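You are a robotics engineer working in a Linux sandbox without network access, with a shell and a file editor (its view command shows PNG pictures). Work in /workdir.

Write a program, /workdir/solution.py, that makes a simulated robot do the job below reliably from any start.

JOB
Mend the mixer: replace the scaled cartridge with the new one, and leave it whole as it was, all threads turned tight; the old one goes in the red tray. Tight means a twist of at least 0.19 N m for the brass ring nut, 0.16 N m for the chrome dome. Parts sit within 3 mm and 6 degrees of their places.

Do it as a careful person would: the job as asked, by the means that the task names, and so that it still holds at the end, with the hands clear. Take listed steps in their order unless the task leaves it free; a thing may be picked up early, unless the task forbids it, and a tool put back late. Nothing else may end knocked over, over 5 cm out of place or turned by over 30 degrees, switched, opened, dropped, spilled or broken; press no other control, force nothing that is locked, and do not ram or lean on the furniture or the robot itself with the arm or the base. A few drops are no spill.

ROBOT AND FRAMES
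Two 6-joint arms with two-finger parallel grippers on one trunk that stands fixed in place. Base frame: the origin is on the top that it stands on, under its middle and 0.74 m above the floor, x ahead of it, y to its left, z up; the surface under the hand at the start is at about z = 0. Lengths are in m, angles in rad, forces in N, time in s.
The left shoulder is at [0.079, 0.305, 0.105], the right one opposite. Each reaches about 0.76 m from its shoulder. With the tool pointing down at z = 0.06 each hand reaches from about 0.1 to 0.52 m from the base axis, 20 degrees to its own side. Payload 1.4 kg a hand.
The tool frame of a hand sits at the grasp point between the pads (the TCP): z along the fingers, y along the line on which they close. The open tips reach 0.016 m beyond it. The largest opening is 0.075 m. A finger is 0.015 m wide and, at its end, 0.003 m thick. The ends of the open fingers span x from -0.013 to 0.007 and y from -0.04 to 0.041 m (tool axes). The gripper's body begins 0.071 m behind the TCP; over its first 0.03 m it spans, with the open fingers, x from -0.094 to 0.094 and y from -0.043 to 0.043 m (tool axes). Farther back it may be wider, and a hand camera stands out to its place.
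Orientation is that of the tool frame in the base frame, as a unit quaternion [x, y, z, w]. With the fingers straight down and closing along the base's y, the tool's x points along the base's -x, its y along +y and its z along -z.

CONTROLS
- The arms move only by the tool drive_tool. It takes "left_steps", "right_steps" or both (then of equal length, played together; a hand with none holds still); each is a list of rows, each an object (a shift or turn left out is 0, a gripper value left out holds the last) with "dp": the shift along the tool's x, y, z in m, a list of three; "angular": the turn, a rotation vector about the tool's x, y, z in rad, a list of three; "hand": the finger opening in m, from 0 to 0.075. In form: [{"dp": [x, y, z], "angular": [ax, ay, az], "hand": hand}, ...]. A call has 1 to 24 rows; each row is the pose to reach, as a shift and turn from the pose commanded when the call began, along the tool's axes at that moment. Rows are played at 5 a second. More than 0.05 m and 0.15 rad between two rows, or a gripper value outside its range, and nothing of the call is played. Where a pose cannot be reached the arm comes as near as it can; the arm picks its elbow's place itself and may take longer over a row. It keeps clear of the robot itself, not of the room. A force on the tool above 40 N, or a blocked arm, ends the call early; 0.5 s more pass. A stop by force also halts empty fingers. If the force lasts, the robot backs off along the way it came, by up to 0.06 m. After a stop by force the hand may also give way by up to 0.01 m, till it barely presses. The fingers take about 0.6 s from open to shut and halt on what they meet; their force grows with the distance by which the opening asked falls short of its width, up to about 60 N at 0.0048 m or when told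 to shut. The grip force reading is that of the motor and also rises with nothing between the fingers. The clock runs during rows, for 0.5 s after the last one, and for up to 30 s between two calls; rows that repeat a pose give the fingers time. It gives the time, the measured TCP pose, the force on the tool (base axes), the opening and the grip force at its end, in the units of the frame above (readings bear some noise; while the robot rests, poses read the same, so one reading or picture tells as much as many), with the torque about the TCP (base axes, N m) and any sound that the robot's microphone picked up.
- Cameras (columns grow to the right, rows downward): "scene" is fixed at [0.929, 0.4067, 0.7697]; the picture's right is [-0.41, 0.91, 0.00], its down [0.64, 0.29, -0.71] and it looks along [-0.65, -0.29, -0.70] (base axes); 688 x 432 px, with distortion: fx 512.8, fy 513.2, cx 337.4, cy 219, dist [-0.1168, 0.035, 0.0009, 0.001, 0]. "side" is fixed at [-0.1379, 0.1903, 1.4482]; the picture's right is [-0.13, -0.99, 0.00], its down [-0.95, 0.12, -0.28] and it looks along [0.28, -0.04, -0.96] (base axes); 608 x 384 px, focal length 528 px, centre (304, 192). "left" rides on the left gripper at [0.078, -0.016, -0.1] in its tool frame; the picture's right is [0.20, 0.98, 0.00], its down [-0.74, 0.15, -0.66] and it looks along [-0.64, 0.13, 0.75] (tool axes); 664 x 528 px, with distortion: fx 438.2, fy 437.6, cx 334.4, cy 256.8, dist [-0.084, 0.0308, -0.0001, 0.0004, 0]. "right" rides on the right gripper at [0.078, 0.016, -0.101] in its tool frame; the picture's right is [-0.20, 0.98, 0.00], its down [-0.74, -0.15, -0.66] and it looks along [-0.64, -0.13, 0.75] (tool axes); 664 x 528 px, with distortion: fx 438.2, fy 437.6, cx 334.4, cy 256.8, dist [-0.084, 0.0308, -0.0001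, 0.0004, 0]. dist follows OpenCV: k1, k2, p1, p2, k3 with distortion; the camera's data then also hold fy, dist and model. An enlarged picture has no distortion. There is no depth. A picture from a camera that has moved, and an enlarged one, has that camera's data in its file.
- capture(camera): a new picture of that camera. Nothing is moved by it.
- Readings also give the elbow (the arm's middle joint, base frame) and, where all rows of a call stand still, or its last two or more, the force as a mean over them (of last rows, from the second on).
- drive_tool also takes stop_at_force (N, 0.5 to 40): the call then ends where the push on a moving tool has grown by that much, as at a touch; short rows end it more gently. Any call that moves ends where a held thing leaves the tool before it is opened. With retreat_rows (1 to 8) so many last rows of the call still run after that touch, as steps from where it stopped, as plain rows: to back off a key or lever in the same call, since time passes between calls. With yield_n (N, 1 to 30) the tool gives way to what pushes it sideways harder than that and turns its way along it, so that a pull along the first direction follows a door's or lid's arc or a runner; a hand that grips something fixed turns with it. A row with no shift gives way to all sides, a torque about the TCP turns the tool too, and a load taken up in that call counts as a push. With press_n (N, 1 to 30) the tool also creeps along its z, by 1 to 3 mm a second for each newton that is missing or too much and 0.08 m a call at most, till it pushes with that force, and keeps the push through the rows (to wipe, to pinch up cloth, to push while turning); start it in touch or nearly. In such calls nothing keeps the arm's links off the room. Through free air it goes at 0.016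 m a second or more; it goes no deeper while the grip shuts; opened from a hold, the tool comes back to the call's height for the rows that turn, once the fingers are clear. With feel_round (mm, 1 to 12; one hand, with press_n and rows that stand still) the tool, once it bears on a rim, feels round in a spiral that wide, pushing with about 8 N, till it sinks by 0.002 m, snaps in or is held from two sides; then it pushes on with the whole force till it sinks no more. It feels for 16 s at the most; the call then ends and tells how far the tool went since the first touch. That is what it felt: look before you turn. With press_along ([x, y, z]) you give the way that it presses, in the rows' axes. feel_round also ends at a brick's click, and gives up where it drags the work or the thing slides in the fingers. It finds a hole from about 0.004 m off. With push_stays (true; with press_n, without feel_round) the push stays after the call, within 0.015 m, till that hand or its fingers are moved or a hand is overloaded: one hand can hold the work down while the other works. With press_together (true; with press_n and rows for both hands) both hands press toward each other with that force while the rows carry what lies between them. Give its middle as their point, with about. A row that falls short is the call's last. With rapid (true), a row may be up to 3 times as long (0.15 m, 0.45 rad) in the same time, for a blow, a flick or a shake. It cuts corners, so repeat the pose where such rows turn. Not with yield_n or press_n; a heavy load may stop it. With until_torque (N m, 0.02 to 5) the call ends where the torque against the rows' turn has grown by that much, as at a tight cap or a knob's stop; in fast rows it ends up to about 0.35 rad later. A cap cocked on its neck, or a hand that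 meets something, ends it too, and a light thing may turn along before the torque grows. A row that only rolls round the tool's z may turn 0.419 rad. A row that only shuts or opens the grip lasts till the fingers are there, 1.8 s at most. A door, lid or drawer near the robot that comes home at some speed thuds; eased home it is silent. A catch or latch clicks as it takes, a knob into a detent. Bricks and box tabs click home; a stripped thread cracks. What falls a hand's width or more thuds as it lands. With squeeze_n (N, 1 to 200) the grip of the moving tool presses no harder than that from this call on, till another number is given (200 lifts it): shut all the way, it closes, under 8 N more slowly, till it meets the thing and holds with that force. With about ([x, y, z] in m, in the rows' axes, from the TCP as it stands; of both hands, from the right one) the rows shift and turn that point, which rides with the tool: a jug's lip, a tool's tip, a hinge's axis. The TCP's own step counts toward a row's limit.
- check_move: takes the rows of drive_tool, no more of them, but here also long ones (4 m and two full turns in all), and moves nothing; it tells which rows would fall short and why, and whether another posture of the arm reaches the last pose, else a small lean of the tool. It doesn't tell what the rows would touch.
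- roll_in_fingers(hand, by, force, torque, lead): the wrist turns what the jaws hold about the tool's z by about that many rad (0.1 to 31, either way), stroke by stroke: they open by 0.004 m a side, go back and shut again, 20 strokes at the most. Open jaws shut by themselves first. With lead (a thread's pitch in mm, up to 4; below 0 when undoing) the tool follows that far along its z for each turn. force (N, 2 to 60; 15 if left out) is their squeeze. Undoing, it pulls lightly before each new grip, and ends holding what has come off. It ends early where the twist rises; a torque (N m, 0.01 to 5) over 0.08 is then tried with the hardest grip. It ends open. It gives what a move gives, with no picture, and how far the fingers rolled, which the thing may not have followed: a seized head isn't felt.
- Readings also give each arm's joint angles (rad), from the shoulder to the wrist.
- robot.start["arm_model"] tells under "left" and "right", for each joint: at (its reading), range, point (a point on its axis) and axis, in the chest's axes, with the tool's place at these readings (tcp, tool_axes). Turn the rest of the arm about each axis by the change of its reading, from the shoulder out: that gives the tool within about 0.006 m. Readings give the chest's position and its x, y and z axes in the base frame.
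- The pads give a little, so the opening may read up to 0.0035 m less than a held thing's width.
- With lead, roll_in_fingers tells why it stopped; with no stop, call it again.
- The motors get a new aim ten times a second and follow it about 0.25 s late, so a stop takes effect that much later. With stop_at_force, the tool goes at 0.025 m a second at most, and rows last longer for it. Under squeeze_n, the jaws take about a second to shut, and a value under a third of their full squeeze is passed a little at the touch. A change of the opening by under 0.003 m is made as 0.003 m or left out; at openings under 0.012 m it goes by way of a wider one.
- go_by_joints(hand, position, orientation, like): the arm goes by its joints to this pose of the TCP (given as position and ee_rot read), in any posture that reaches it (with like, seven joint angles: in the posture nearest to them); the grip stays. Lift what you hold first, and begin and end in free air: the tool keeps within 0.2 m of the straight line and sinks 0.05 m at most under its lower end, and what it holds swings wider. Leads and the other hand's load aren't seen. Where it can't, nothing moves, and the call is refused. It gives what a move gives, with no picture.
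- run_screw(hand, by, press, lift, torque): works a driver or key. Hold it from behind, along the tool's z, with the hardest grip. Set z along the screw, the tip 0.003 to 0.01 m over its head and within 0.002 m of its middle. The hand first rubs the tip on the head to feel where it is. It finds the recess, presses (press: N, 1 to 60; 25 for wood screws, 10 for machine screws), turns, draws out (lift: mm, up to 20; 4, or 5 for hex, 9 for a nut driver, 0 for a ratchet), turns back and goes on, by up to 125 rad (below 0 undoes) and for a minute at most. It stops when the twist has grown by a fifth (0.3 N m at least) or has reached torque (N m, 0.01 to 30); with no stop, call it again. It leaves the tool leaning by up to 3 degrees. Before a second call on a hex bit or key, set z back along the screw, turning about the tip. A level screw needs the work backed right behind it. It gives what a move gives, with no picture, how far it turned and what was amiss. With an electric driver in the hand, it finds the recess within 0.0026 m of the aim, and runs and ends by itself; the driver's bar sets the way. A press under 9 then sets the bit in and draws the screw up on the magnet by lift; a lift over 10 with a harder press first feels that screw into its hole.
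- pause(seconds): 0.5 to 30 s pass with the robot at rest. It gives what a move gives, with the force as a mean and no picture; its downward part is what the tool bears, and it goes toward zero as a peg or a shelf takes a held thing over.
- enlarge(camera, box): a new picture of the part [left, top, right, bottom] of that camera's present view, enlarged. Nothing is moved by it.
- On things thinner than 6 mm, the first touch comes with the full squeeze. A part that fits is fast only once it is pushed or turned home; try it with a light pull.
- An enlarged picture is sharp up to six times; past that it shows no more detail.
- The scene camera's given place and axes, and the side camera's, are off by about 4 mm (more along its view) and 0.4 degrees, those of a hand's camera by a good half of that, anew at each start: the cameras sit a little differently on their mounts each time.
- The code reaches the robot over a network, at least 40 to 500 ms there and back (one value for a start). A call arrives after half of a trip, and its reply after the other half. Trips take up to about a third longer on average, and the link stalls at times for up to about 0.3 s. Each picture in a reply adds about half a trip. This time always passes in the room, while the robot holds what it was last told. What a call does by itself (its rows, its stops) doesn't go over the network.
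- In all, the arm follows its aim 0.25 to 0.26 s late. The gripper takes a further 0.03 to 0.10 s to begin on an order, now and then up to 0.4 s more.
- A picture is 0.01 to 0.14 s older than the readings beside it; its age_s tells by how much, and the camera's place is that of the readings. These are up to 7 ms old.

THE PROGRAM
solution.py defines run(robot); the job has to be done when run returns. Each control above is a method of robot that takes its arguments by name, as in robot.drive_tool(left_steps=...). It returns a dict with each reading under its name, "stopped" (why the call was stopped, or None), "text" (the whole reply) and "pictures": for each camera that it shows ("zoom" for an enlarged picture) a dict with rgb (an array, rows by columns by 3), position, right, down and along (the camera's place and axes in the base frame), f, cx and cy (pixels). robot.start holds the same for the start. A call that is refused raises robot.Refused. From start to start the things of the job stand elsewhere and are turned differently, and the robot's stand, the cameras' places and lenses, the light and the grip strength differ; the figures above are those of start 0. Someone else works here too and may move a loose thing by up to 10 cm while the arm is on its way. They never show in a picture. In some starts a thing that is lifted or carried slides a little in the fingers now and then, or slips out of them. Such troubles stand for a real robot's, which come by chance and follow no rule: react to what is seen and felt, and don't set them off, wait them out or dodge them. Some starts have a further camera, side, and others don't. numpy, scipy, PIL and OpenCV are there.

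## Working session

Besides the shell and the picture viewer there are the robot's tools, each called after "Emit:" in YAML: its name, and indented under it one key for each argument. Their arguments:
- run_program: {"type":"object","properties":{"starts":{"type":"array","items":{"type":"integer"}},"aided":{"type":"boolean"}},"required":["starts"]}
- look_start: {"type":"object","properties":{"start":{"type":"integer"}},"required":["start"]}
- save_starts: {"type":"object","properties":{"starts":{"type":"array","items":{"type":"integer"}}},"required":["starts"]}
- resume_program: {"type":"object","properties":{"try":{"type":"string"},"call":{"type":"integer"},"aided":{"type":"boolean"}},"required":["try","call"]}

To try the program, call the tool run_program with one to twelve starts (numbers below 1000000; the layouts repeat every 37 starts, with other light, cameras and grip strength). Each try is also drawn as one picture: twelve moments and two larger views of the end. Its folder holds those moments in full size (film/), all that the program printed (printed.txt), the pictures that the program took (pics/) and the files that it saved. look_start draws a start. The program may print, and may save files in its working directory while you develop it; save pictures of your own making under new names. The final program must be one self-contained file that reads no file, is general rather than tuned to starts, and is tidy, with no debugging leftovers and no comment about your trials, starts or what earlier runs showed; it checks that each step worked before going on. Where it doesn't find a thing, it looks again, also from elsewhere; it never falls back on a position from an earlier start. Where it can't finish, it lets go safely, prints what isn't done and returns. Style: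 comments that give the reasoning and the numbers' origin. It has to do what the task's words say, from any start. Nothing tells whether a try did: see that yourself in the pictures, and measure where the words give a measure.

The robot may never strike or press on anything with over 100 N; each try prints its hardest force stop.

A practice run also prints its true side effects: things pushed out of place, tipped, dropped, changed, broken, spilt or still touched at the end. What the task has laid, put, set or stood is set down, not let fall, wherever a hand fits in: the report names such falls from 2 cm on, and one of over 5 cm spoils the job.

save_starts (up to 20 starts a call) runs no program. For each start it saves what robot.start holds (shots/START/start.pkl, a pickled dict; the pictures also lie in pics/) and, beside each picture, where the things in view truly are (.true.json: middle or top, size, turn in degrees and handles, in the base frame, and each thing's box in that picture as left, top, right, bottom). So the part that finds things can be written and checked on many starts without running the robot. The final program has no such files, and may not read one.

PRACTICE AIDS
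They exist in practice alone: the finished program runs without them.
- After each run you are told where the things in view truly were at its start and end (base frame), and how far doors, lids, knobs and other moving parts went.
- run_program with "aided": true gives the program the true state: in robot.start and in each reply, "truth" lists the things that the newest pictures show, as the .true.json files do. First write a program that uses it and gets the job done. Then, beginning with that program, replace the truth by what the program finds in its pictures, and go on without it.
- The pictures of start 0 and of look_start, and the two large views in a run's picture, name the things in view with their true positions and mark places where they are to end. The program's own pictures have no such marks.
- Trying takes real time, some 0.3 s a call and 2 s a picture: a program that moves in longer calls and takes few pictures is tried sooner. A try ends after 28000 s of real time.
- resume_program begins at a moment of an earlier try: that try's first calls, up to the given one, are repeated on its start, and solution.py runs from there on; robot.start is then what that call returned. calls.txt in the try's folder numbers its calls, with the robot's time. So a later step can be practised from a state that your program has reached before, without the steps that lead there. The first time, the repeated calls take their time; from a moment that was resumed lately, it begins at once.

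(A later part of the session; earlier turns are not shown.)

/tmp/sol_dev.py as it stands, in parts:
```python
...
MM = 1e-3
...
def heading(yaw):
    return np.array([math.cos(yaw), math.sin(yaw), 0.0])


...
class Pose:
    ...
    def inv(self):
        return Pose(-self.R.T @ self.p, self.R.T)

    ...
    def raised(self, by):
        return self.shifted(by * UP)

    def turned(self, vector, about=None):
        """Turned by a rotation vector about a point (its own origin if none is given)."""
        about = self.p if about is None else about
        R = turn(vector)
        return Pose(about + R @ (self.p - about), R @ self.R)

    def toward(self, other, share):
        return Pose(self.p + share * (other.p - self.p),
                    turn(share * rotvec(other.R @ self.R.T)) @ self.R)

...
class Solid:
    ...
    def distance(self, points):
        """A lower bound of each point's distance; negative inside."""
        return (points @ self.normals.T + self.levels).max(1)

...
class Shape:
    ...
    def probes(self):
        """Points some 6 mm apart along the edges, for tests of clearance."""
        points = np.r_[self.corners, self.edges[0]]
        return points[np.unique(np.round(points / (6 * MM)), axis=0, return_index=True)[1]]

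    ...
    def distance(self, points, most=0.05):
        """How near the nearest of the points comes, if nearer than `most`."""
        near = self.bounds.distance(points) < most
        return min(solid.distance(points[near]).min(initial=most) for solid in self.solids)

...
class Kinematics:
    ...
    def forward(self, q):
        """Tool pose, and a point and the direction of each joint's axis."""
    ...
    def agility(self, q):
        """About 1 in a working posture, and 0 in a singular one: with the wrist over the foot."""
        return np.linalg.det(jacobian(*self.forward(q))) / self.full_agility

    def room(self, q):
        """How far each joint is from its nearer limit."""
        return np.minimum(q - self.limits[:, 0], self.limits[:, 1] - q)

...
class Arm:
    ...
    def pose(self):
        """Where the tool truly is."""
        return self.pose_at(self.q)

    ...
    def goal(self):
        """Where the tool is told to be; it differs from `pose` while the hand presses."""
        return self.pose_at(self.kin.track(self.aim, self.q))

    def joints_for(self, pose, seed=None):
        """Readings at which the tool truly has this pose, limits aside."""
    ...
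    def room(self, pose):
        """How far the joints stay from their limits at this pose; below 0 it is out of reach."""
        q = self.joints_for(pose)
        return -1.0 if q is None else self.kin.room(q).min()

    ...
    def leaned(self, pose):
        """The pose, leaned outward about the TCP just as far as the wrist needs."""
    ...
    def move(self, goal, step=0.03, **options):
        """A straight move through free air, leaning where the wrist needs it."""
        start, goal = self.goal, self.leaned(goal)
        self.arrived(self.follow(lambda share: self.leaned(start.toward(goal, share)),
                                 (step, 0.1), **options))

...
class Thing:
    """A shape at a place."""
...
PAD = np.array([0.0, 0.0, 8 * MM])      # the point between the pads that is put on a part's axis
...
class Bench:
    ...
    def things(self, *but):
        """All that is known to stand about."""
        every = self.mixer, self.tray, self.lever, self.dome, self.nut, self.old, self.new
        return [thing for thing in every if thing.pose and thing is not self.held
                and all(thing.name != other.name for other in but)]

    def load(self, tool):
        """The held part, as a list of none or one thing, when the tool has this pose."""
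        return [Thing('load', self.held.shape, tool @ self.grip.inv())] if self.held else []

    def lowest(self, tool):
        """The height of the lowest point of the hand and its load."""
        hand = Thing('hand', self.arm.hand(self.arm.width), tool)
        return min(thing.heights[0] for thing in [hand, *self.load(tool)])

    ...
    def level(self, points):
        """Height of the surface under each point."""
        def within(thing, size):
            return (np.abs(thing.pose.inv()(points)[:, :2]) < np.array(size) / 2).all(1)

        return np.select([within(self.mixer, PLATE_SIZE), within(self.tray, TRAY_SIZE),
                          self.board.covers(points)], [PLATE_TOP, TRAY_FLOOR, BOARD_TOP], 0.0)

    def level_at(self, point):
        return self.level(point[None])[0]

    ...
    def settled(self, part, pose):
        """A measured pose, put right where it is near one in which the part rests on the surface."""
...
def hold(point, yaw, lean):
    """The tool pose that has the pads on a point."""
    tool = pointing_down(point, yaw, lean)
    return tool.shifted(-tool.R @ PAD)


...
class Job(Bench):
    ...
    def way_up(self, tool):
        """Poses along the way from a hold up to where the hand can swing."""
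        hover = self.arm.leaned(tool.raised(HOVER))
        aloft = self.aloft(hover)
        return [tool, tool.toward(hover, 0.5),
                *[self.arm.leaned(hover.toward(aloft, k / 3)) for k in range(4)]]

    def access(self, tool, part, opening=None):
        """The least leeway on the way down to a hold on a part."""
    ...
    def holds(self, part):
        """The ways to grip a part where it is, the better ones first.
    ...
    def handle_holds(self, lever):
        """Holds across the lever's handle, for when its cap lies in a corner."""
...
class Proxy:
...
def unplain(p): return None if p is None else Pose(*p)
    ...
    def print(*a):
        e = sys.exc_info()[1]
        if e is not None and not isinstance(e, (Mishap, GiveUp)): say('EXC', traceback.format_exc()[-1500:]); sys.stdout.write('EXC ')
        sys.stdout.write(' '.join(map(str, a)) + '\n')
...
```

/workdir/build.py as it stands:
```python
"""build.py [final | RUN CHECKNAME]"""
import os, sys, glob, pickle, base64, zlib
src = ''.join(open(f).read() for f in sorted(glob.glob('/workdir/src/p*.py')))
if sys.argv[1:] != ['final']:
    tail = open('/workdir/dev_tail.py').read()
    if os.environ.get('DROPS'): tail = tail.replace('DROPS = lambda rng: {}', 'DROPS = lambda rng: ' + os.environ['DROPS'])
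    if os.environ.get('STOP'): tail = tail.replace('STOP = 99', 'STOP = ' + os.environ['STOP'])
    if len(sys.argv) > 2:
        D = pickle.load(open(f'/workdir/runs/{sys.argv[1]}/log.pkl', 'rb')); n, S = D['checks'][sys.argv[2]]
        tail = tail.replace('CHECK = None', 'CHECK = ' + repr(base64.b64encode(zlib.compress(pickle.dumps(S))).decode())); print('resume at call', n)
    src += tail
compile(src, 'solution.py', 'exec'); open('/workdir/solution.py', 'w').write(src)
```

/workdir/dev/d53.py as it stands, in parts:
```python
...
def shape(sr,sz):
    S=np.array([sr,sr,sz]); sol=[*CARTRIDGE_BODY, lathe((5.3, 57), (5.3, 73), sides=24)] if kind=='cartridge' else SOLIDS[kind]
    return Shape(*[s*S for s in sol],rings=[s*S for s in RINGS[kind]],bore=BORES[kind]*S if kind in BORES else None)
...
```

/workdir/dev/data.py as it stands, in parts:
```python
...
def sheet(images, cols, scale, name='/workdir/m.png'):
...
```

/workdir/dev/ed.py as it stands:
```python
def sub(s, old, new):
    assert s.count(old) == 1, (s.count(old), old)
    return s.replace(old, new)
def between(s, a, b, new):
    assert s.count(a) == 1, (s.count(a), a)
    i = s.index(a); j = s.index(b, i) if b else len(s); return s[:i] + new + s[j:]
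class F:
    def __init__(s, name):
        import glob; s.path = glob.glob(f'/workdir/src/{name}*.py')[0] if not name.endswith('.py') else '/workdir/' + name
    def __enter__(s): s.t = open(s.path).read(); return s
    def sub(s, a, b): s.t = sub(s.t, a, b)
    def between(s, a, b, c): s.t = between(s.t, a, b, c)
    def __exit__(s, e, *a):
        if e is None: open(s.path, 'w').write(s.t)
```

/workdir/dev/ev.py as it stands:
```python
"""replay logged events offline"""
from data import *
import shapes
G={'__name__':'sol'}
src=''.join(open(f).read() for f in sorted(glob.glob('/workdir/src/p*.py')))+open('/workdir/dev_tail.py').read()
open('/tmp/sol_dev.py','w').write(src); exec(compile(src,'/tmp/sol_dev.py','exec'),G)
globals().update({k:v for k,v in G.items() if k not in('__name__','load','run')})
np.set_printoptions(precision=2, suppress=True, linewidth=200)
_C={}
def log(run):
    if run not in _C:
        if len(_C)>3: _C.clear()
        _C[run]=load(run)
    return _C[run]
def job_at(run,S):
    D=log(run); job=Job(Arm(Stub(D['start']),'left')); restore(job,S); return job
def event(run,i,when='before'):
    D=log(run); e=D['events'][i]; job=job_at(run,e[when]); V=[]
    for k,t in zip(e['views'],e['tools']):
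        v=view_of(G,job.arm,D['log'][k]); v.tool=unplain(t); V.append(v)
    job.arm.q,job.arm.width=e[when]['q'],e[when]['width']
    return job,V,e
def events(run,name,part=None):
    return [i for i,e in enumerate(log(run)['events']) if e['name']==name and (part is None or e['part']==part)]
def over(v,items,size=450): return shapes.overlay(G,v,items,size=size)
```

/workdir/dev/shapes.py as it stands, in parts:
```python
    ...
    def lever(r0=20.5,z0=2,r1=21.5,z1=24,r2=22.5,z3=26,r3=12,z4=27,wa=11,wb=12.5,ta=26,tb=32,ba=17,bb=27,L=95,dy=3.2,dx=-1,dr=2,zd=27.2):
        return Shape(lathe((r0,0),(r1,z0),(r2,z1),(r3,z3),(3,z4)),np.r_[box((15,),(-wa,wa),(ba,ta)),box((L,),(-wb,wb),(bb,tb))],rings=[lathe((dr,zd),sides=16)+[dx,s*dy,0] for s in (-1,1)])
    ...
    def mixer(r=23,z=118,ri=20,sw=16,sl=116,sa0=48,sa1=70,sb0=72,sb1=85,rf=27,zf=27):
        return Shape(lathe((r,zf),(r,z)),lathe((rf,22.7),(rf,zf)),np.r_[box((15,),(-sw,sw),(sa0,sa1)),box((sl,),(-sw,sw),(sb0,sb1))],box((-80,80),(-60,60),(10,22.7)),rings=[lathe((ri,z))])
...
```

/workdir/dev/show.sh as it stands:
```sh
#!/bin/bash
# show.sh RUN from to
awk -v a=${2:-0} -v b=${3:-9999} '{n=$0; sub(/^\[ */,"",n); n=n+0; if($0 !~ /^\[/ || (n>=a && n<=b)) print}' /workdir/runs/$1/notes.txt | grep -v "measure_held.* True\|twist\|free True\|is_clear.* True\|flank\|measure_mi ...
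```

View /workdir/runs/051_start216/film.png

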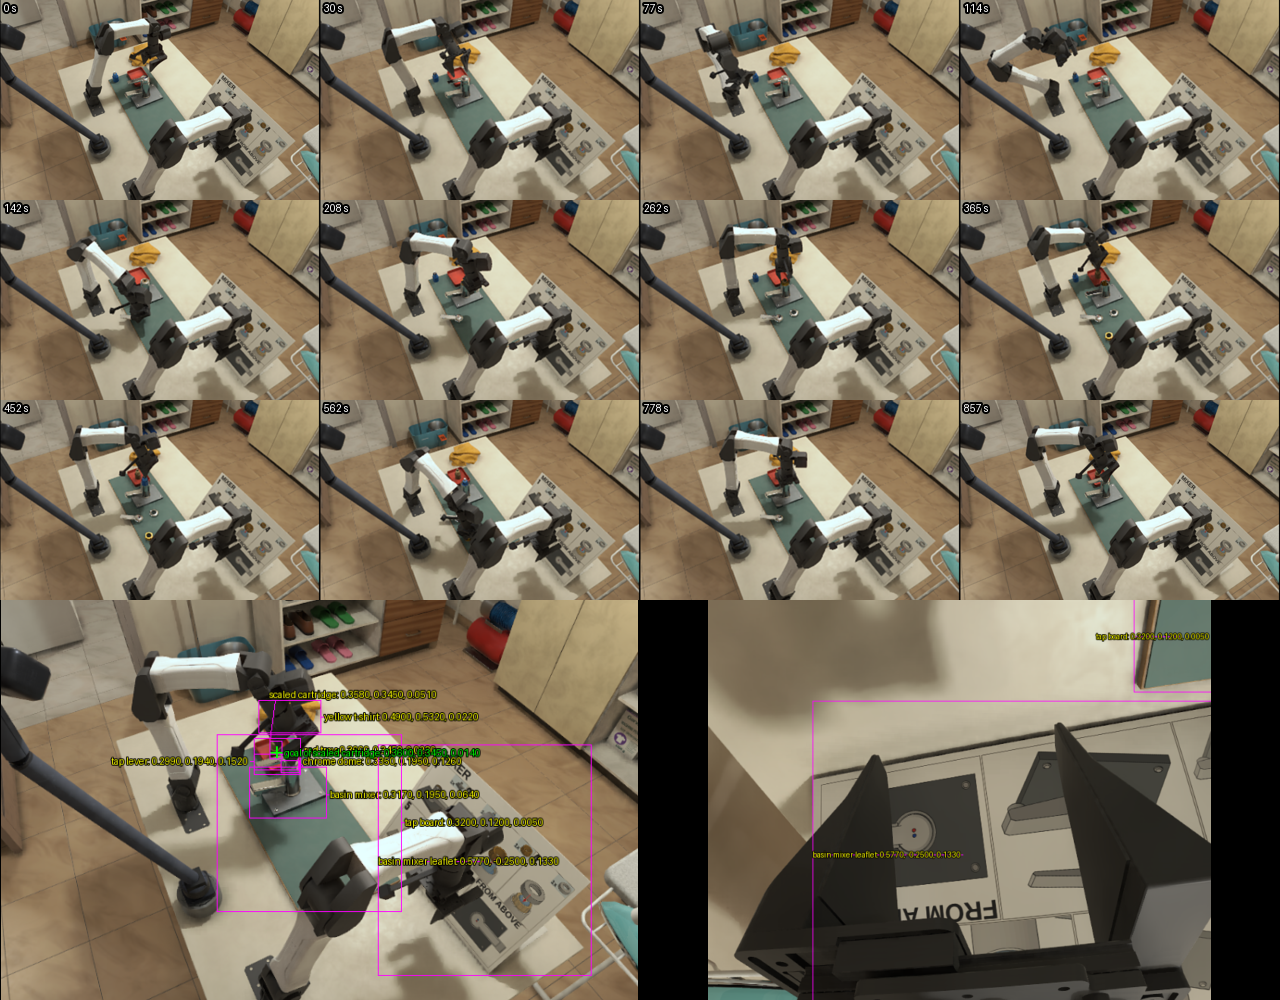

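View /workdir/runs/051_start208/film.png

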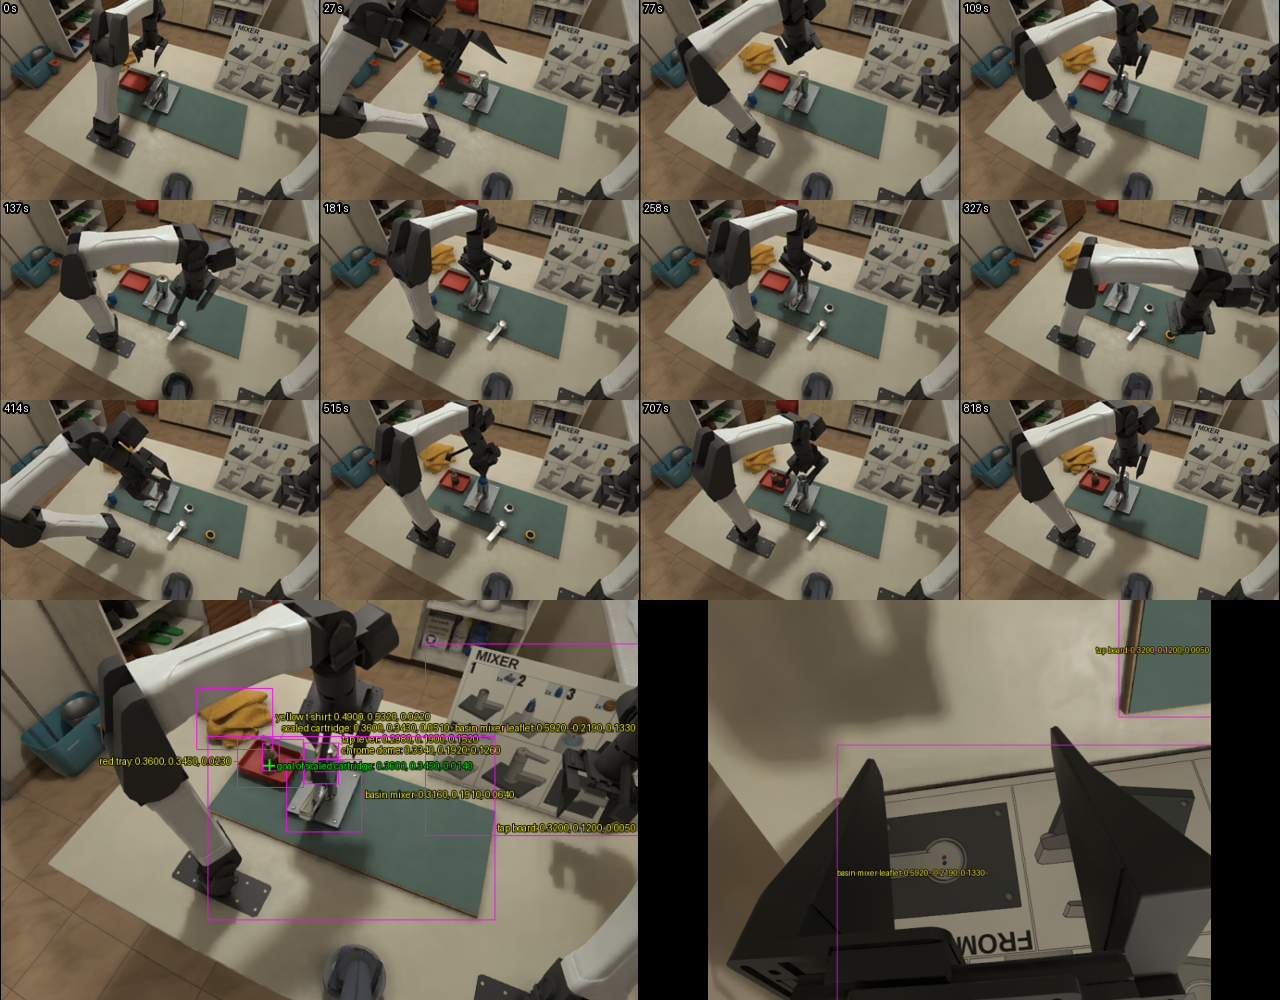

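```bash
cd /workdir; ls runs/051_start208 runs/051_start208/film; ls runs/051_start208/pics | wc -l; cat runs/051_start211/printed.txt; grep -v "drive_tool$\|capture$\|enlarge$\|check_move$" runs/051_start2*/calls.txt | head -30
```

```text
runs/051_start208:
calls.txt
film
film.png
pics
printed.txt
solution.py

runs/051_start208/film:
00_0s.png
01_27s.png
02_77s.png
03_109s.png
04_137s.png
05_181s.png
06_258s.png
07_327s.png
08_414s.png
09_515s.png
10_707s.png
11_818s.png
126
Trying again, because a move ended early: stopped in row 5 (left hand): the held thing left the tool; the commanded pose is now the measured one.
Trying again, because a move ended early: stopped in row 5 (left hand): the held thing left the tool; the commanded pose is now the measured one.
The mixer is mended.
```

```bash
cd /workdir/dev && cat > d65.py <<'EOF'
import sys,glob,pickle,numpy as np,math
np.set_printoptions(precision=1,suppress=True,linewidth=200)
for r in sys.argv[1:]:
  for d in sorted(glob.glob(f'/workdir/runs/{r}_start*')):
    try: D=pickle.load(open(d+'/log.pkl','rb'))
    except Exception as e: continue
    ch=sorted((n,k) for k,(n,S) in D['checks'].items())
    out=[];last=None
    for v in D['log']:
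        t=next((t for t in v['truth'] or [] if t['name']=='basin mixer'),None)
        if not t: continue
        c=np.array(t['centre'][:2])-0.018*np.array([math.cos(math.radians(t['yaw'])),math.sin(math.radians(t['yaw']))]); y=t['yaw']
        if last is None: last=first=(c,y)
        dd=(c-last[0])*1e3; dy=(y-last[1]+180)%360-180
        if np.hypot(*dd)>1.5 or abs(dy)>1:
            step=[k for n,k in ch if n<v['call']]
            out.append(f"{step[-1] if step else 'survey'}@{v['call']} {dd} {dy:.0f}"); last=(c,y)
    print(d.split('/')[-1], (c-first[0])*1e3, (y-first[1]+180)%360-180, out)
EOF
python d65.py 045 048 049; python - <<'EOF'
import pickle
D=pickle.load(open('/workdir/runs/048_start183/log.pkl','rb'))
for t in D['log'][-1]['truth']: print({k:v for k,v in t.items() if k not in('box',)})
EOF
```

```text
045_start161 [ 0. -1.] 0.0 []
045_start172 [0. 0.] 0.0 []
045_start173 [0. 0.] 0.0 []
045_start174 [1. 0.] 0.0 []
045_start175 [0. 0.] 0.0 []
045_start176 [1. 0.] 0.0 []
045_start177 [0. 0.] 0.0 []
045_start178 [0. 0.] 0.0 []
045_start179 [0. 0.] 0.0 []
045_start180 [0. 0.] 0.0 []
045_start181 [ 0. -1.] 0.0 []
045_start182 [0. 0.] 0.0 []
048_start183 [0. 0.] 0.0 []
048_start184 [ 0. -1.] 0.0 []
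048_start185 [1. 0.] 0.0 []
048_start186 [ 0. -1.] 0.0 []
048_start187 [0. 0.] 0.0 []
048_start188 [0. 0.] 0.0 []
048_start189 [1.  1.3] 1.0 ['remove_nut@160 [1.  1.3] 1']
048_start190 [0. 0.] 0.0 []
048_start191 [1. 0.] 0.0 []
048_start192 [1. 0.] 0.0 []
048_start193 [1. 0.] 0.0 []
048_start194 [0. 0.] 0.0 []
049_start195 [0. 0.] 0.0 []
049_start196 [0. 0.] 0.0 []
049_start197 [0. 0.] 0.0 []
049_start198 [0. 0.] 0.0 []
049_start199 [0. 0.] 0.0 []
049_start200 [0. 0.] 0.0 []
049_start201 [1. 0.] 0.0 []
049_start202 [0. 0.] 0.0 []
049_start203 [ 0. -1.] 0.0 []
049_start204 [0. 0.] 0.0 []
049_start205 [-0.   0.7] -1.0 []
049_start206 [0. 0.] 0.0 []
{'name': 'new cartridge', 'centre': [0.336, 0.194, 0.113], 'size': [0.035, 0.037, 0.073], 'yaw': 180.0, 'tilt': 0, 'foot_top_z': [0.076, 0.149]}
{'name': 'chrome dome', 'centre': [0.335, 0.195, 0.126], 'size': [0.046, 0.046, 0.016], 'yaw': 21.0, 'tilt': 0, 'foot_top_z': [0.118, 0.135]}
{'name': 'tap lever', 'centre': [0.299, 0.195, 0.152], 'size': [0.118, 0.045, 0.032], 'yaw': 180.0, 'tilt': 0, 'foot_top_z': [0.136, 0.168]}
{'name': 'scaled cartridge', 'centre': [0.362, 0.343, 0.051], 'size': [0.035, 0.037, 0.073], 'yaw': -165.0, 'tilt': 0, 'foot_top_z': [0.014, 0.087]}
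{'name': 'scrap', 'top': [0.36, 0.345, 0.014], 'size': [0.124, 0.094], 'yaw': -90.0}
{'name': 'basin mixer', 'centre': [0.317, 0.195, 0.064], 'size': [0.196, 0.12, 0.108], 'yaw': 180.0, 'tilt': 0, 'foot_top_z': [0.01, 0.118]}
{'name': 'basin mixer leaflet', 'centre': [0.584, -0.218, 0.133], 'size': [0.42, 0.193, 0.265], 'yaw': -96.0, 'tilt': 0, 'foot_top_z': [0.0, 0.265]}
{'name': 'tap board', 'centre': [0.32, 0.12, 0.005], 'size': [0.6, 0.26, 0.01], 'yaw': -90.0, 'tilt': 0, 'foot_top_z': [0.0, 0.01]}
{'name': 'red tray', 'centre': [0.36, 0.345, 0.023], 'size': [0.13, 0.1, 0.025], 'yaw': -90.0, 'tilt': 0, 'foot_top_z': [0.01, 0.035]}
{'name': 'yellow t-shirt', 'centre': [0.49, 0.532, 0.022], 'corners': [[0.459, 0.638, 0.01], [0.374, 0.476, 0.005], [0.508, 0.421, 0.015], [0.585, 0.535, 0.017]], 'top_z': 0.065, 'own_corners': [[0.513, 0.481, 0.003], [0.484, 0.536, 0.002], [0.552, 0.564, 0.001], [0.375, 0.488, 0.002]], 'lies_open': 0.22, 'neck': [0.455, 0.577, 0.002]}
```

```bash
cd /workdir/dev && cat > e101.py <<'EOF'
from ed import F
with F('p6') as f:
    f.sub('''        """Leave things safe: what is held is set down, if need be just where the hand is."""
''','''        """Leave things safe: what is held is set down, if need be just where the hand is."""
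''')
    f.sub('''    def mend(self):
''','''    def withdraw(self):
        """Take the hand well clear of the work, a hand's width farther up."""
        with suppress(Mishap):
            self.arm.move(self.arm.pose.raised(0.1))

    def mend(self):
''')
    f.sub('''                self.steps.pop(0)
        except''','''                self.steps.pop(0)
            self.withdraw()
        except''')
EOF
python e101.py; cat > d66.py <<'EOF'
from ev import *
import glob
for d in sorted(glob.glob('/workdir/runs/04[58]_start*'))[::2]:
    r=d.split('/')[-1]
    i=events(r,'measure_mixer')[-1]
    job,V,e=event(r,i,'after'); arm=job.arm
    arm.aim=arm.kin.forward(arm.q)[0]
    start=arm.pose; goal=arm.leaned(start.raised(0.1))
    lows=[]
    for s in np.linspace(0,1,6):
        t=arm.leaned(start.toward(goal,s)); lows.append(job.lowest(t))
    print(r,start.p,np.round(lows,3),round(math.pi-goal.tilt,2),round(arm.room(goal),2),round(arm.kin.agility(arm.joints_for(goal)),2))
EOF
python d66.py
```

```text
045_start161 [0.31 0.17 0.2 ] [0.18 0.2  0.22 0.24 0.26 0.28] 0.58 0.08 0.6
045_start173 [0.3  0.17 0.2 ] [0.18 0.2  0.22 0.24 0.26 0.28] 0.55 0.08 0.56
045_start175 [0.31 0.17 0.2 ] [0.18 0.2  0.22 0.24 0.26 0.28] 0.58 0.08 0.59
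045_start177 [0.3  0.17 0.2 ] [0.18 0.2  0.22 0.24 0.26 0.28] 0.56 0.08 0.57
045_start179 [0.31 0.17 0.2 ] [0.18 0.2  0.22 0.24 0.26 0.28] 0.58 0.08 0.58
045_start181 [0.31 0.16 0.2 ] [0.18 0.2  0.22 0.24 0.26 0.28] 0.57 0.08 0.59
048_start183 [0.31 0.17 0.2 ] [0.18 0.2  0.22 0.24 0.26 0.28] 0.58 0.08 0.57
048_start185 [0.36 0.25 0.2 ] [0.18 0.2  0.22 0.24 0.26 0.28] 0.58 0.08 0.71
048_start187 [0.35 0.24 0.2 ] [0.18 0.2  0.22 0.24 0.26 0.28] 0.54 0.08 0.69
048_start189 [0.32 0.18 0.2 ] [0.18 0.2  0.22 0.24 0.26 0.28] 0.59 0.08 0.59
048_start191 [0.35 0.24 0.2 ] [0.18 0.2  0.22 0.24 0.26 0.28] 0.56 0.08 0.7
048_start193 [0.36 0.22 0.2 ] [0.18 0.2  0.22 0.24 0.26 0.28] 0.55 0.08 0.71
```

```bash
cd /workdir && dev/show.sh 049_start198 480 900 200 | tail -32; cat runs/049_start198/printed.txt; sed -n 1,40p dev/shapes.py | head -60
```

```text
[485] press from M[ 0.1 0.1 138. ] y-173 t0 | T[ -3. 0. 136.] y71 t0 -> short 0.8 lag 0.8 F=1.1 w=44.9 T[ 0. 0. 120.] y71 t0
[490] closed w=45.4 T[ 0. 0. 120.] y71 t0
[495] closed w=45.6 T[ 0. 0. 120.] y-110 t0
[500] closed w=45.8 T[ 0. 0. 119.] y68 t0
[505] closed w=45.6 T[ 0. 0. 118.] y-101 t0
[516] == fit lever t=1027.6 cpu=46
[516] pick lever pad [-0. -0. 14.7] z [-3.4 -0. -9.4] access 1.00
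[521] e37 measure lever v60 True [0.61] M[-106.3 -127.5 10.3] y-17 t0 | T[-105.2 -129.3 10. ] y-15 t0
[528] press from -> short -1.4 lag -1.4 F=1.5 w=70.6 
[531] closed w=44.1 T[-105.4 -129.9 10. ] y-16 t0
[533] DROP fit_lever 3 8
[534] ! heard: thud
[534] RECOVER ['injected drop'] w=0.0 z=189 T[-41. -42.7 -14. ] y-19 t30
[545] e38 places lever v64 11 [] d=[-67.9 -30.2 33.6] ; d=[ 6.6 141.5 29.9] ; d=[152.9 282.4 15.9] | T[-41. -42.7 -14. ] y-19 t30
[551] e39 recognise lever v67 0.61 [] M[-35.1 -41. 32.5] y-22 t29 | T[-41. -42.7 -14. ] y-19 t30
[567] e40 places lever v74 14 [] d=[-68.1 -33.3 33.2] ; d=[ 7. 140.8 29.9] ; d=[64. 14.7 37.9] | T[-41. -42.7 -14. ] y-19 t30
[573] e41 recognise lever v77 0.5 [] M[-36.1 -38.8 26.1] y-20 t22 | T[-41. -42.7 -14. ] y-19 t30
[580] e42 recognise lever v80 0.3 [] M[ -1.7 1.4 139.5] y-0 t3 | T[-41. -42.7 -14. ] y-19 t30
[587] e43 recognise lever v83 0.33 [] M[-120.7 -0.8 65. ] y-177 t8 | T[-41. -42.7 -14. ] y-19 t30
[593] e44 recognise lever v86 0.41 [] M[ 5.6 193.9 25.9] y94 t90 | T[-41. -42.7 -14. ] y-19 t30
[599] e45 recognise lever v89 0.4 [] M[64.5 53.3 46.2] y-6 t88 | T[-41. -42.7 -14. ] y-19 t30
[608] e46 places lever v93 11 [] d=[-72.2 -25.7 32.6] ; d=[-38.6 18. 38.6] ; d=[-6.6 93.3 25.9] | T[-41. -42.7 -14. ] y-19 t30
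[614] e47 recognise lever v96 0.6 [] M[-35.5 -42.9 32.4] y-22 t28 | T[-41. -42.7 -14. ] y-19 t30
[630] e48 places lever v103 8 [] d=[-70.2 -31.7 33. ] ; d=[-12.6 92.3 26.8] ; d=[ 10.1 146.7 29.9] | T[-41. -42.7 -14. ] y-19 t30
[637] e49 recognise lever v106 0.58 [] M[-35.3 -41.4 33.1] y-22 t29 | T[-41. -42.7 -14. ] y-19 t30
[637] RECOVER ['injected drop'] w=75.0 z=311 -
Trying again, because injected drop.
Trying again, because a move ended early: stopped in row 5 (left hand): the held thing left the tool; the commanded pose is now the measured one.
Trying again, because the fingers missed the ring nut.
Trying again, because injected drop.
The left arm stopped, because the lever is nowhere to be found where the hand can get at it.
Not done: fit the lever
calls 639 views 107 real 2165 cpu 271
import numpy as np
def make(G):
    Shape,lathe,box=G['Shape'],G['lathe'],G['box']
    def cartridge(rb=17.5,c0=1.2,zs=35.5,rn=12,zn=54.5,rt=10.8,zt=57,h=4.4,ze=73,kw=2,kr=19.5,k0=4,k1=35):
        return Shape(lathe((rb-c0,0),(rb,c0),(rb,zs)),lathe((rn,zs),(rn,zn),(rt,zt)),box((-h,h),(-h,h),(zt,ze)),box((-kw,kw),(16.5,kr),(k0,k1)))
    def lever(r0=20.5,z0=2,r1=21.5,z1=24,r2=22.5,z3=26,r3=12,z4=27,wa=11,wb=12.5,ta=26,tb=32,ba=17,bb=27,L=95,dy=3.2,dx=-1,dr=2,zd=27.2):
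        return Shape(lathe((r0,0),(r1,z0),(r2,z1),(r3,z3),(3,z4)),np.r_[box((15,),(-wa,wa),(ba,ta)),box((L,),(-wb,wb),(bb,tb))],rings=[lathe((dr,zd),sides=16)+[dx,s*dy,0] for s in (-1,1)])
    def dome(r=23,z1=12,r2=19,z2=15,rh=14,z3=16.5):
        return Shape(lathe((r,0),(r,z1),(r2,z2),(rh,z3)),rings=[lathe((rh,z3))])
    def nut(rf=19.5,zf=6,r=17.9,z=18,rh=12.5):
        return Shape(lathe((rf,0),(rf,zf)),lathe((r,zf),(r,z)),rings=[lathe((rh,z))])
    def mixer(r=23,z=118,ri=20,sw=16,sl=116,sa0=48,sa1=70,sb0=72,sb1=85,rf=27,zf=27):
        return Shape(lathe((r,zf),(r,z)),lathe((rf,22.7),(rf,zf)),np.r_[box((15,),(-sw,sw),(sa0,sa1)),box((sl,),(-sw,sw),(sb0,sb1))],box((-80,80),(-60,60),(10,22.7)),rings=[lathe((ri,z))])
    return dict(cartridge=cartridge,lever=lever,dome=dome,nut=nut,mixer=mixer)
def overlay(G,v,items,zoom=None,size=400):
    import cv2
    P=[v.project(G['expected_edges'](v,sh,pose,oth,2.5)[0]) for sh,pose,oth in items]
    allp=np.concatenate(P)
    if len(allp)<5: return np.zeros((size,size,3),np.uint8)
    lo,hi=allp.min(0),allp.max(0); c=(lo+hi)/2; k=size/((hi-lo).max()*1.15+10)
    M=np.array([[k,0,size/2-k*c[0]],[0,k,size/2-k*c[1]]])
    im=cv2.warpAffine(np.clip((v.rgb/v.arm.white/255)**0.8*255,0,255).astype(np.uint8),M,(size,size),flags=cv2.INTER_CUBIC)
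    for p in P:
        for u in p[::1 if k>2 else 2]@M[:,:2].T+M[:,2]: cv2.circle(im,(int(u[0]*16),int(u[1]*16)),12,(255,0,255),-1,cv2.LINE_AA,4)
    return im
```

```bash
cd /workdir/dev && cat > d67.py <<'EOF'
from ev import *
r='049_start198'
job,V,e=event(r,39,'after'); arm=job.arm; L=job.lever
job.is_allowed=lambda t: True
L.pose=job.settled(L,unplain(e['result'][1])); job.lost=L
print('pose',L.pose.p,L.pose.R, 'mixer',job.mixer.pose.p, job.mixer.pose.yaw)
sheet([over(v,[(L.shape,L.pose,job.things(L))],400) for v in V],3,1)
def why(t,opening=None):
    opening=opening or L.opening(L.pose.inv()@t)
    out=[]
    for pose in job.way_up(t):
        q=arm.joints_for(pose)
        hand=Thing('hand',arm.hand(opening),pose)
        out.append((round(arm.kin.room(q).min(),2) if q is not None else None, round(min(hand.distance(x) for x in job.things(L))*1e3)))
    return out
for t in job.holds(L)[:10]+job.handle_holds(L):
    g=L.pose.inv()@t
    print(g(PAD)*1e3, g.R[:,2], round(job.access(t,L),2), why(t))
EOF
python d67.py
```

```text
pose [0.3  0.16 0.03] [[-0.83 -0.3  -0.48]
 [ 0.29 -0.95  0.09]
 [-0.48 -0.07  0.87]] mixer [0.34 0.2  0.  ] -3.1045286767771016
[-0.   -0.   14.71] [-0.34  0.   -0.94] -0.75 [(np.float64(0.36), -9), (np.float64(0.45), -8), (np.float64(0.54), -1), (np.float64(0.69), 2), (np.float64(0.82), 23), (np.float64(0.68), 50)]
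[-0.   -0.   14.71] [ 0.34 -0.   -0.94] -1.0 [(np.float64(-1.42), -10), (np.float64(-1.42), -9), (np.float64(-1.42), 0), (np.float64(-0.24), 15), (np.float64(0.17), 34), (np.float64(0.08), 50)]
[-0.    0.   15.08] [-0.48  0.   -0.88] -0.78 [(np.float64(0.22), -9), (np.float64(0.3), -8), (np.float64(0.39), 0), (np.float64(0.57), 4), (np.float64(0.76), 27), (np.float64(0.8), 50)]
[-0.   -0.   15.08] [ 0.48 -0.   -0.88] -1.0 [(np.float64(-1.4), -8), (np.float64(-1.4), -8), (np.float64(-1.4), -3), (np.float64(-0.3), 17), (np.float64(0.11), 34), (np.float64(0.08), 50)]
[-0.   -0.   14.12] [-0.2   0.   -0.98] -0.86 [(np.float64(0.51), -10), (np.float64(0.59), -9), (np.float64(0.68), -3), (np.float64(0.81), 1), (np.float64(0.66), 24), (np.float64(0.51), 50)]
[ 0.    0.   14.12] [ 0.2   0.   -0.98] -1.0 [(np.float64(-1.44), -10), (np.float64(-1.44), -10), (np.float64(-1.44), 0), (np.float64(-0.18), 13), (np.float64(0.24), 36), (np.float64(0.09), 50)]
[-0.  0. 13.] [-0.  0. -1.] -1.35 [(np.float64(0.7), -16), (np.float64(0.78), -10), (np.float64(0.78), -8), (np.float64(0.61), 0), (np.float64(0.46), 23), (np.float64(0.3), 50)]
[-0.  0. 13.] [-0.  0. -1.] -1.0 [(np.float64(-1.46), -10), (np.float64(-1.46), -11), (np.float64(-1.46), 0), (np.float64(-1.76), 5), (np.float64(-0.12), 30), (np.float64(0.14), 50)]
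[ 0.    0.   14.12] [ 0.2   0.   -0.98] -1.33 [(np.float64(0.78), -16), (np.float64(0.67), -13), (np.float64(0.57), -8), (np.float64(0.41), 0), (np.float64(0.25), 21), (np.float64(0.09), 50)]
[-0.   -0.   14.12] [-0.2   0.   -0.98] -1.0 [(np.float64(-1.46), -10), (np.float64(-1.46), -11), (np.float64(-1.46), 1), (np.float64(-1.79), 4), (np.float64(-0.07), 31), (np.float64(0.21), 50)]
[37.85 -0.02 22.27] [ 0.75  0.05 -0.66] -1.0 [(np.float64(-1.27), -8), (np.float64(-1.27), -8), (np.float64(-1.27), -5), (np.float64(-0.5), 31), (np.float64(-0.02), 50), (np.float64(0.08), 50)]
[37.85 -0.02 22.27] [ 0.15  0.07 -0.99] -0.93 [(np.float64(0.68), -11), (np.float64(0.75), -8), (np.float64(0.65), -6), (np.float64(0.48), 25), (np.float64(0.31), 39), (np.float64(0.15), 50)]
[37.85 -0.02 22.27] [ 0.48  0.07 -0.87] -1.0 [(np.float64(-1.36), -8), (np.float64(-1.35), -9), (np.float64(-1.35), -5), (np.float64(-0.34), 31), (np.float64(0.12), 50), (np.float64(0.08), 50)]
[37.85 -0.02 22.27] [ 0.48  0.07 -0.87] -1.39 [(np.float64(0.55), -17), (np.float64(0.45), -10), (np.float64(0.35), -8), (np.float64(0.26), 18), (np.float64(0.17), 37), (np.float64(0.08), 50)]
[37.85 -0.02 22.27] [ 0.25  0.07 -0.97] -1.0 [(np.float64(-1.42), -8), (np.float64(-1.42), -9), (np.float64(-1.42), -6), (np.float64(-0.2), 28), (np.float64(0.21), 46), (np.float64(0.08), 50)]
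[37.85 -0.02 22.27] [ 0.68  0.05 -0.73] -1.38 [(np.float64(0.32), -17), (np.float64(0.23), -16), (np.float64(0.13), -11), (np.float64(0.11), 11), (np.float64(0.09), 37), (np.float64(0.08), 50)]
```

View /workdir/m.png

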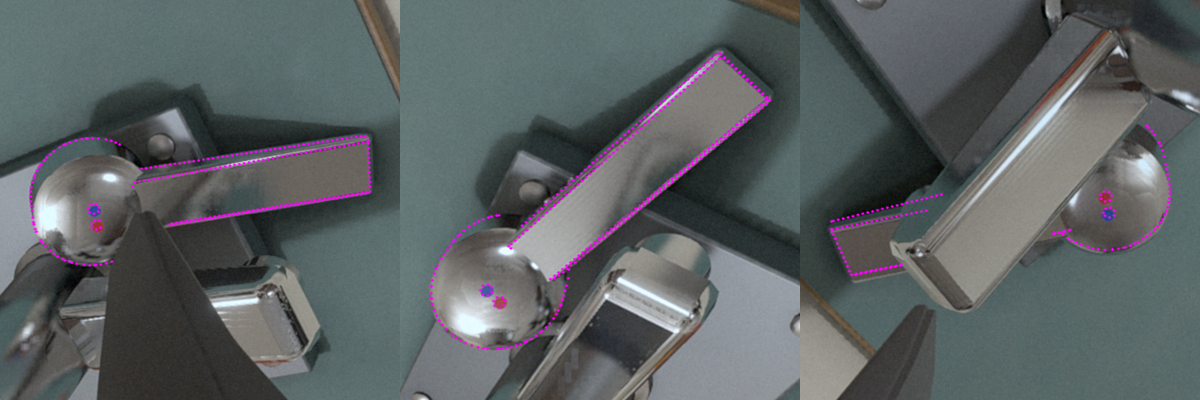

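```bash
cd /workdir/dev && cat > e102.py <<'EOF'
from ed import F
with F('p6') as f:
    f.sub('''        """Holds across the lever's handle, for when its cap lies in a corner."""
        if abs(lever.pose.R[2, 1]) >= 0.4:
            return []
        point = lever.pose([38 * MM, 0, 22 * MM])
        point[2] = max(point[2], self.level_at(point) + 11 * MM)
        return [hold(point, lever.pose.yaw + end, lean)
                for lean in (0.35, 0, -0.25) for end in (0, math.pi)]
''','''        """Holds across the lever's handle, from its root outward, for when its cap is in a corner."""
        if abs(lever.pose.R[2, 1]) >= 0.4:
            return []
        points = lever.pose(np.array([(38, 0, 22), (55, 0, 24.5), (72, 0, 27)]) * MM)
        points[:, 2] = np.maximum(points[:, 2], self.level(points) + 11 * MM)
        return [hold(point, lever.pose.yaw + end, lean)
                for point in points for lean in (0.35, 0, -0.25, 0.6) for end in (0, math.pi)]
''')
EOF
python e102.py; sed -i 's/job.holds(L)\[:10\]+job.handle_holds(L)/job.handle_holds(L)/; s/(round(arm.kin.room(q).min(),2) if/(round(float(arm.kin.room(q).min()),2) if/' d67.py; python d67.py | grep -v " -1.0 \["
cd ..; python - <<'EOF'
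s=open('build.py').read()
s=s.replace("n, S = D['checks'][sys.argv[2]]", "k = sys.argv[2]\n        n, S = (D['events'][int(k[1:])]['call'], D['events'][int(k[1:])]['before']) if k[1:].isdigit() else D['checks'][k]")
open('build.py','w').write(s)
EOF
```

```text
pose [0.3  0.16 0.03] [[-0.83 -0.3  -0.48]
 [ 0.29 -0.95  0.09]
 [-0.48 -0.07  0.87]] mixer [0.34 0.2  0.  ] -3.1045286767771016
[37.85 -0.02 22.27] [ 0.15  0.07 -0.99] -0.93 [(0.68, -11), (0.75, -8), (0.65, -6), (0.48, 25), (0.31, 39), (0.15, 50)]
[37.85 -0.02 22.27] [ 0.48  0.07 -0.87] -1.39 [(0.55, -17), (0.45, -10), (0.35, -8), (0.26, 18), (0.17, 37), (0.08, 50)]
[37.85 -0.02 22.27] [ 0.68  0.05 -0.73] -1.38 [(0.32, -17), (0.23, -16), (0.13, -11), (0.11, 11), (0.09, 37), (0.08, 50)]
[37.85 -0.02 22.27] [-0.1   0.07 -0.99] -0.77 [(0.46, -9), (0.54, -9), (0.64, -6), (0.69, 25), (0.53, 40), (0.38, 50)]
[55.  -0.  24.5] [ 0.15  0.07 -0.99] -0.84 [(0.61, -10), (0.69, -8), (0.65, -8), (0.47, 23), (0.3, 49), (0.13, 50)]
[55.  -0.  24.5] [ 0.48  0.07 -0.87] -1.41 [(0.58, -17), (0.48, -13), (0.38, -8), (0.27, 24), (0.17, 46), (0.08, 50)]
[55.   0.  24.5] [ 0.68  0.05 -0.73] -1.45 [(0.37, -17), (0.27, -17), (0.18, -10), (0.14, 16), (0.1, 43), (0.08, 50)]
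[55.   0.  24.5] [-0.1   0.07 -0.99] -0.71 [(0.4, -8), (0.49, -8), (0.58, -7), (0.67, 21), (0.5, 49), (0.34, 50)]
[72. -0. 27.] [ 0.15  0.07 -0.99] -0.69 [(0.55, -8), (0.63, -7), (0.65, -5), (0.46, 16), (0.29, 50), (0.11, 50)]
[72. -0. 27.] [ 0.48  0.07 -0.87] -1.43 [(0.61, -17), (0.5, -17), (0.4, -10), (0.28, 21), (0.18, 50), (0.08, 50)]
[72.  0. 27.] [ 0.68  0.05 -0.73] -1.44 [(0.41, -17), (0.31, -17), (0.21, -16), (0.16, 14), (0.11, 50), (0.08, 50)]
[72. -0. 27.] [-0.1   0.07 -0.99] -0.65 [(0.35, -8), (0.44, -6), (0.53, -7), (0.64, 18), (0.47, 49), (0.31, 50)]
```

```bash
cd /workdir/dev && cat > d68.py <<'EOF'
from ev import *
r='049_start198'
job,V,e=event(r,39,'after'); arm=job.arm; L=job.lever
job.is_allowed=lambda t: True
L.pose=job.settled(L,unplain(e['result'][1])); job.lost=L
for x,z in ((38,22),(55,24.5),(72,27)):
  p=L.pose(np.array([x,0,z])*MM)
  for tilt in (0.3,-0.3,0.5,-0.5):
    for ask in (0,0.3,-0.3):
      for lean in (0.35,0,0.6):
        t=hold(p,L.pose.yaw+math.pi+ask,lean).turned(tilt*heading(L.pose.yaw),p)
        a=job.access(t,L)
        if a>0: print(x,round(p[2]*1e3),tilt,ask,lean,round(a,2), round(L.opening(L.pose.inv()@t)*1e3))
EOF
python d68.py
```

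```text
(no output)
```

```bash
cd /workdir/dev && cat > d68.py <<'EOF'
from ev import *
r='049_start198'
job,V,e=event(r,39,'after'); arm=job.arm; L=job.lever
job.is_allowed=lambda t: True
L.pose=job.settled(L,unplain(e['result'][1])); job.lost=L
print([t.name for t in job.things(L)])
for x,z in ((55,24.5),(72,27),(85,29)):
  p=L.pose(np.array([x,0,z])*MM); print(job.mixer.pose.inv()(p)*1e3)
  for tilt in (0.3,-0.3,0.5,-0.5):
      for lean in (0.35,0.6):
        t=hold(p,L.pose.yaw+math.pi,lean).turned(tilt*heading(L.pose.yaw),p)
        op=L.opening(L.pose.inv()@t); hand=Thing('hand',arm.hand(op),t); pts=t(hand.shape.probes)
        h=pts[:,2]-job.level(pts)+10*MM*(hand.shape.probes[:,2]>-45*MM)
        print(x,tilt,lean,round(job.access(t,L),2),'op',round(op*1e3),'room',round(arm.room(t),2),'h',round(h.min()*1e3),[(x.name[:5],round(hand.distance(x)*1e3)) for x in job.things(L) if hand.distance(x)<0.03])
EOF
python d68.py
```

```text
['mixer', 'red tray', 'chrome dome', 'ring nut', 'scaled cartridge', 'new cartridge']
[91.46 20.52 23.72]
55 0.3 0.35 -1.05 op 47 room 0.55 h 5 [('mixer', -13), ('chrom', -7), ('ring ', -3), ('new c', -7)]
55 0.3 0.6 -0.49 op 47 room 0.34 h 7 [('mixer', -6), ('chrom', 10), ('ring ', 13), ('new c', 12)]
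55 -0.3 0.35 -0.47 op 47 room 0.69 h 13 [('mixer', -6), ('chrom', 9), ('ring ', 12), ('new c', 13)]
55 -0.3 0.6 -0.61 op 47 room 0.48 h 12 [('mixer', -7), ('chrom', 17), ('ring ', 20), ('new c', 24)]
55 0.5 0.35 -0.84 op 47 room 0.53 h 1 [('mixer', -10), ('chrom', -6), ('ring ', -3), ('new c', -5)]
55 0.5 0.6 -0.45 op 47 room 0.3 h 3 [('mixer', -5), ('chrom', 14), ('ring ', 17), ('new c', 13)]
55 -0.5 0.35 -0.68 op 47 room 0.68 h 8 [('mixer', -8), ('chrom', 24), ('ring ', 25), ('new c', 26)]
55 -0.5 0.6 -0.62 op 47 room 0.55 h 7 [('mixer', -7)]
[106.48  14.72  17.71]
72 0.3 0.35 -0.32 op 47 room 0.49 h 7 [('mixer', -4), ('chrom', 8), ('ring ', 11), ('new c', 7)]
72 0.3 0.6 -0.55 op 47 room 0.28 h 6 [('mixer', 1), ('chrom', 26), ('ring ', 29), ('new c', 23)]
72 -0.3 0.35 -0.66 op 47 room 0.63 h 7 [('mixer', -8), ('chrom', 15), ('ring ', 16), ('new c', 17)]
72 -0.3 0.6 -0.51 op 47 room 0.43 h 6 [('mixer', -6), ('chrom', 26), ('ring ', 27)]
72 0.5 0.35 -0.48 op 47 room 0.47 h 2 [('mixer', -6), ('chrom', 9), ('ring ', 12), ('new c', 8)]
72 0.5 0.6 -0.66 op 47 room 0.25 h 1 [('mixer', -8), ('chrom', 27), ('ring ', 29), ('new c', 23)]
72 -0.5 0.35 -0.65 op 47 room 0.68 h 2 [('mixer', -8), ('chrom', 27), ('ring ', 28), ('new c', 29)]
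72 -0.5 0.6 -0.71 op 47 room 0.51 h 1 [('mixer', -9)]
[118.    10.28  13.19]
85 0.3 0.35 -0.05 op 47 room 0.44 h 2 [('mixer', -1), ('chrom', 19), ('ring ', 23), ('new c', 18)]
85 0.3 0.6 -0.18 op 47 room 0.24 h 1 [('mixer', 0)]
85 -0.3 0.35 -0.56 op 47 room 0.59 h 2 [('mixer', -7), ('chrom', 21), ('ring ', 22), ('new c', 22)]
85 -0.3 0.6 -0.64 op 47 room 0.4 h 1 [('mixer', -8), ('chrom', 30)]
85 0.5 0.35 -0.63 op 47 room 0.42 h -2 [('mixer', -8), ('chrom', 19), ('ring ', 23), ('new c', 20)]
85 0.5 0.6 -0.59 op 47 room 0.21 h -3 [('mixer', -7)]
85 -0.5 0.35 -0.71 op 47 room 0.66 h -2 [('mixer', -8), ('chrom', 30), ('new c', 30)]
85 -0.5 0.6 -0.67 op 47 room 0.48 h -3 [('mixer', -8)]
```

```bash
cd /workdir && python build.py
```

```text
(no output)
```

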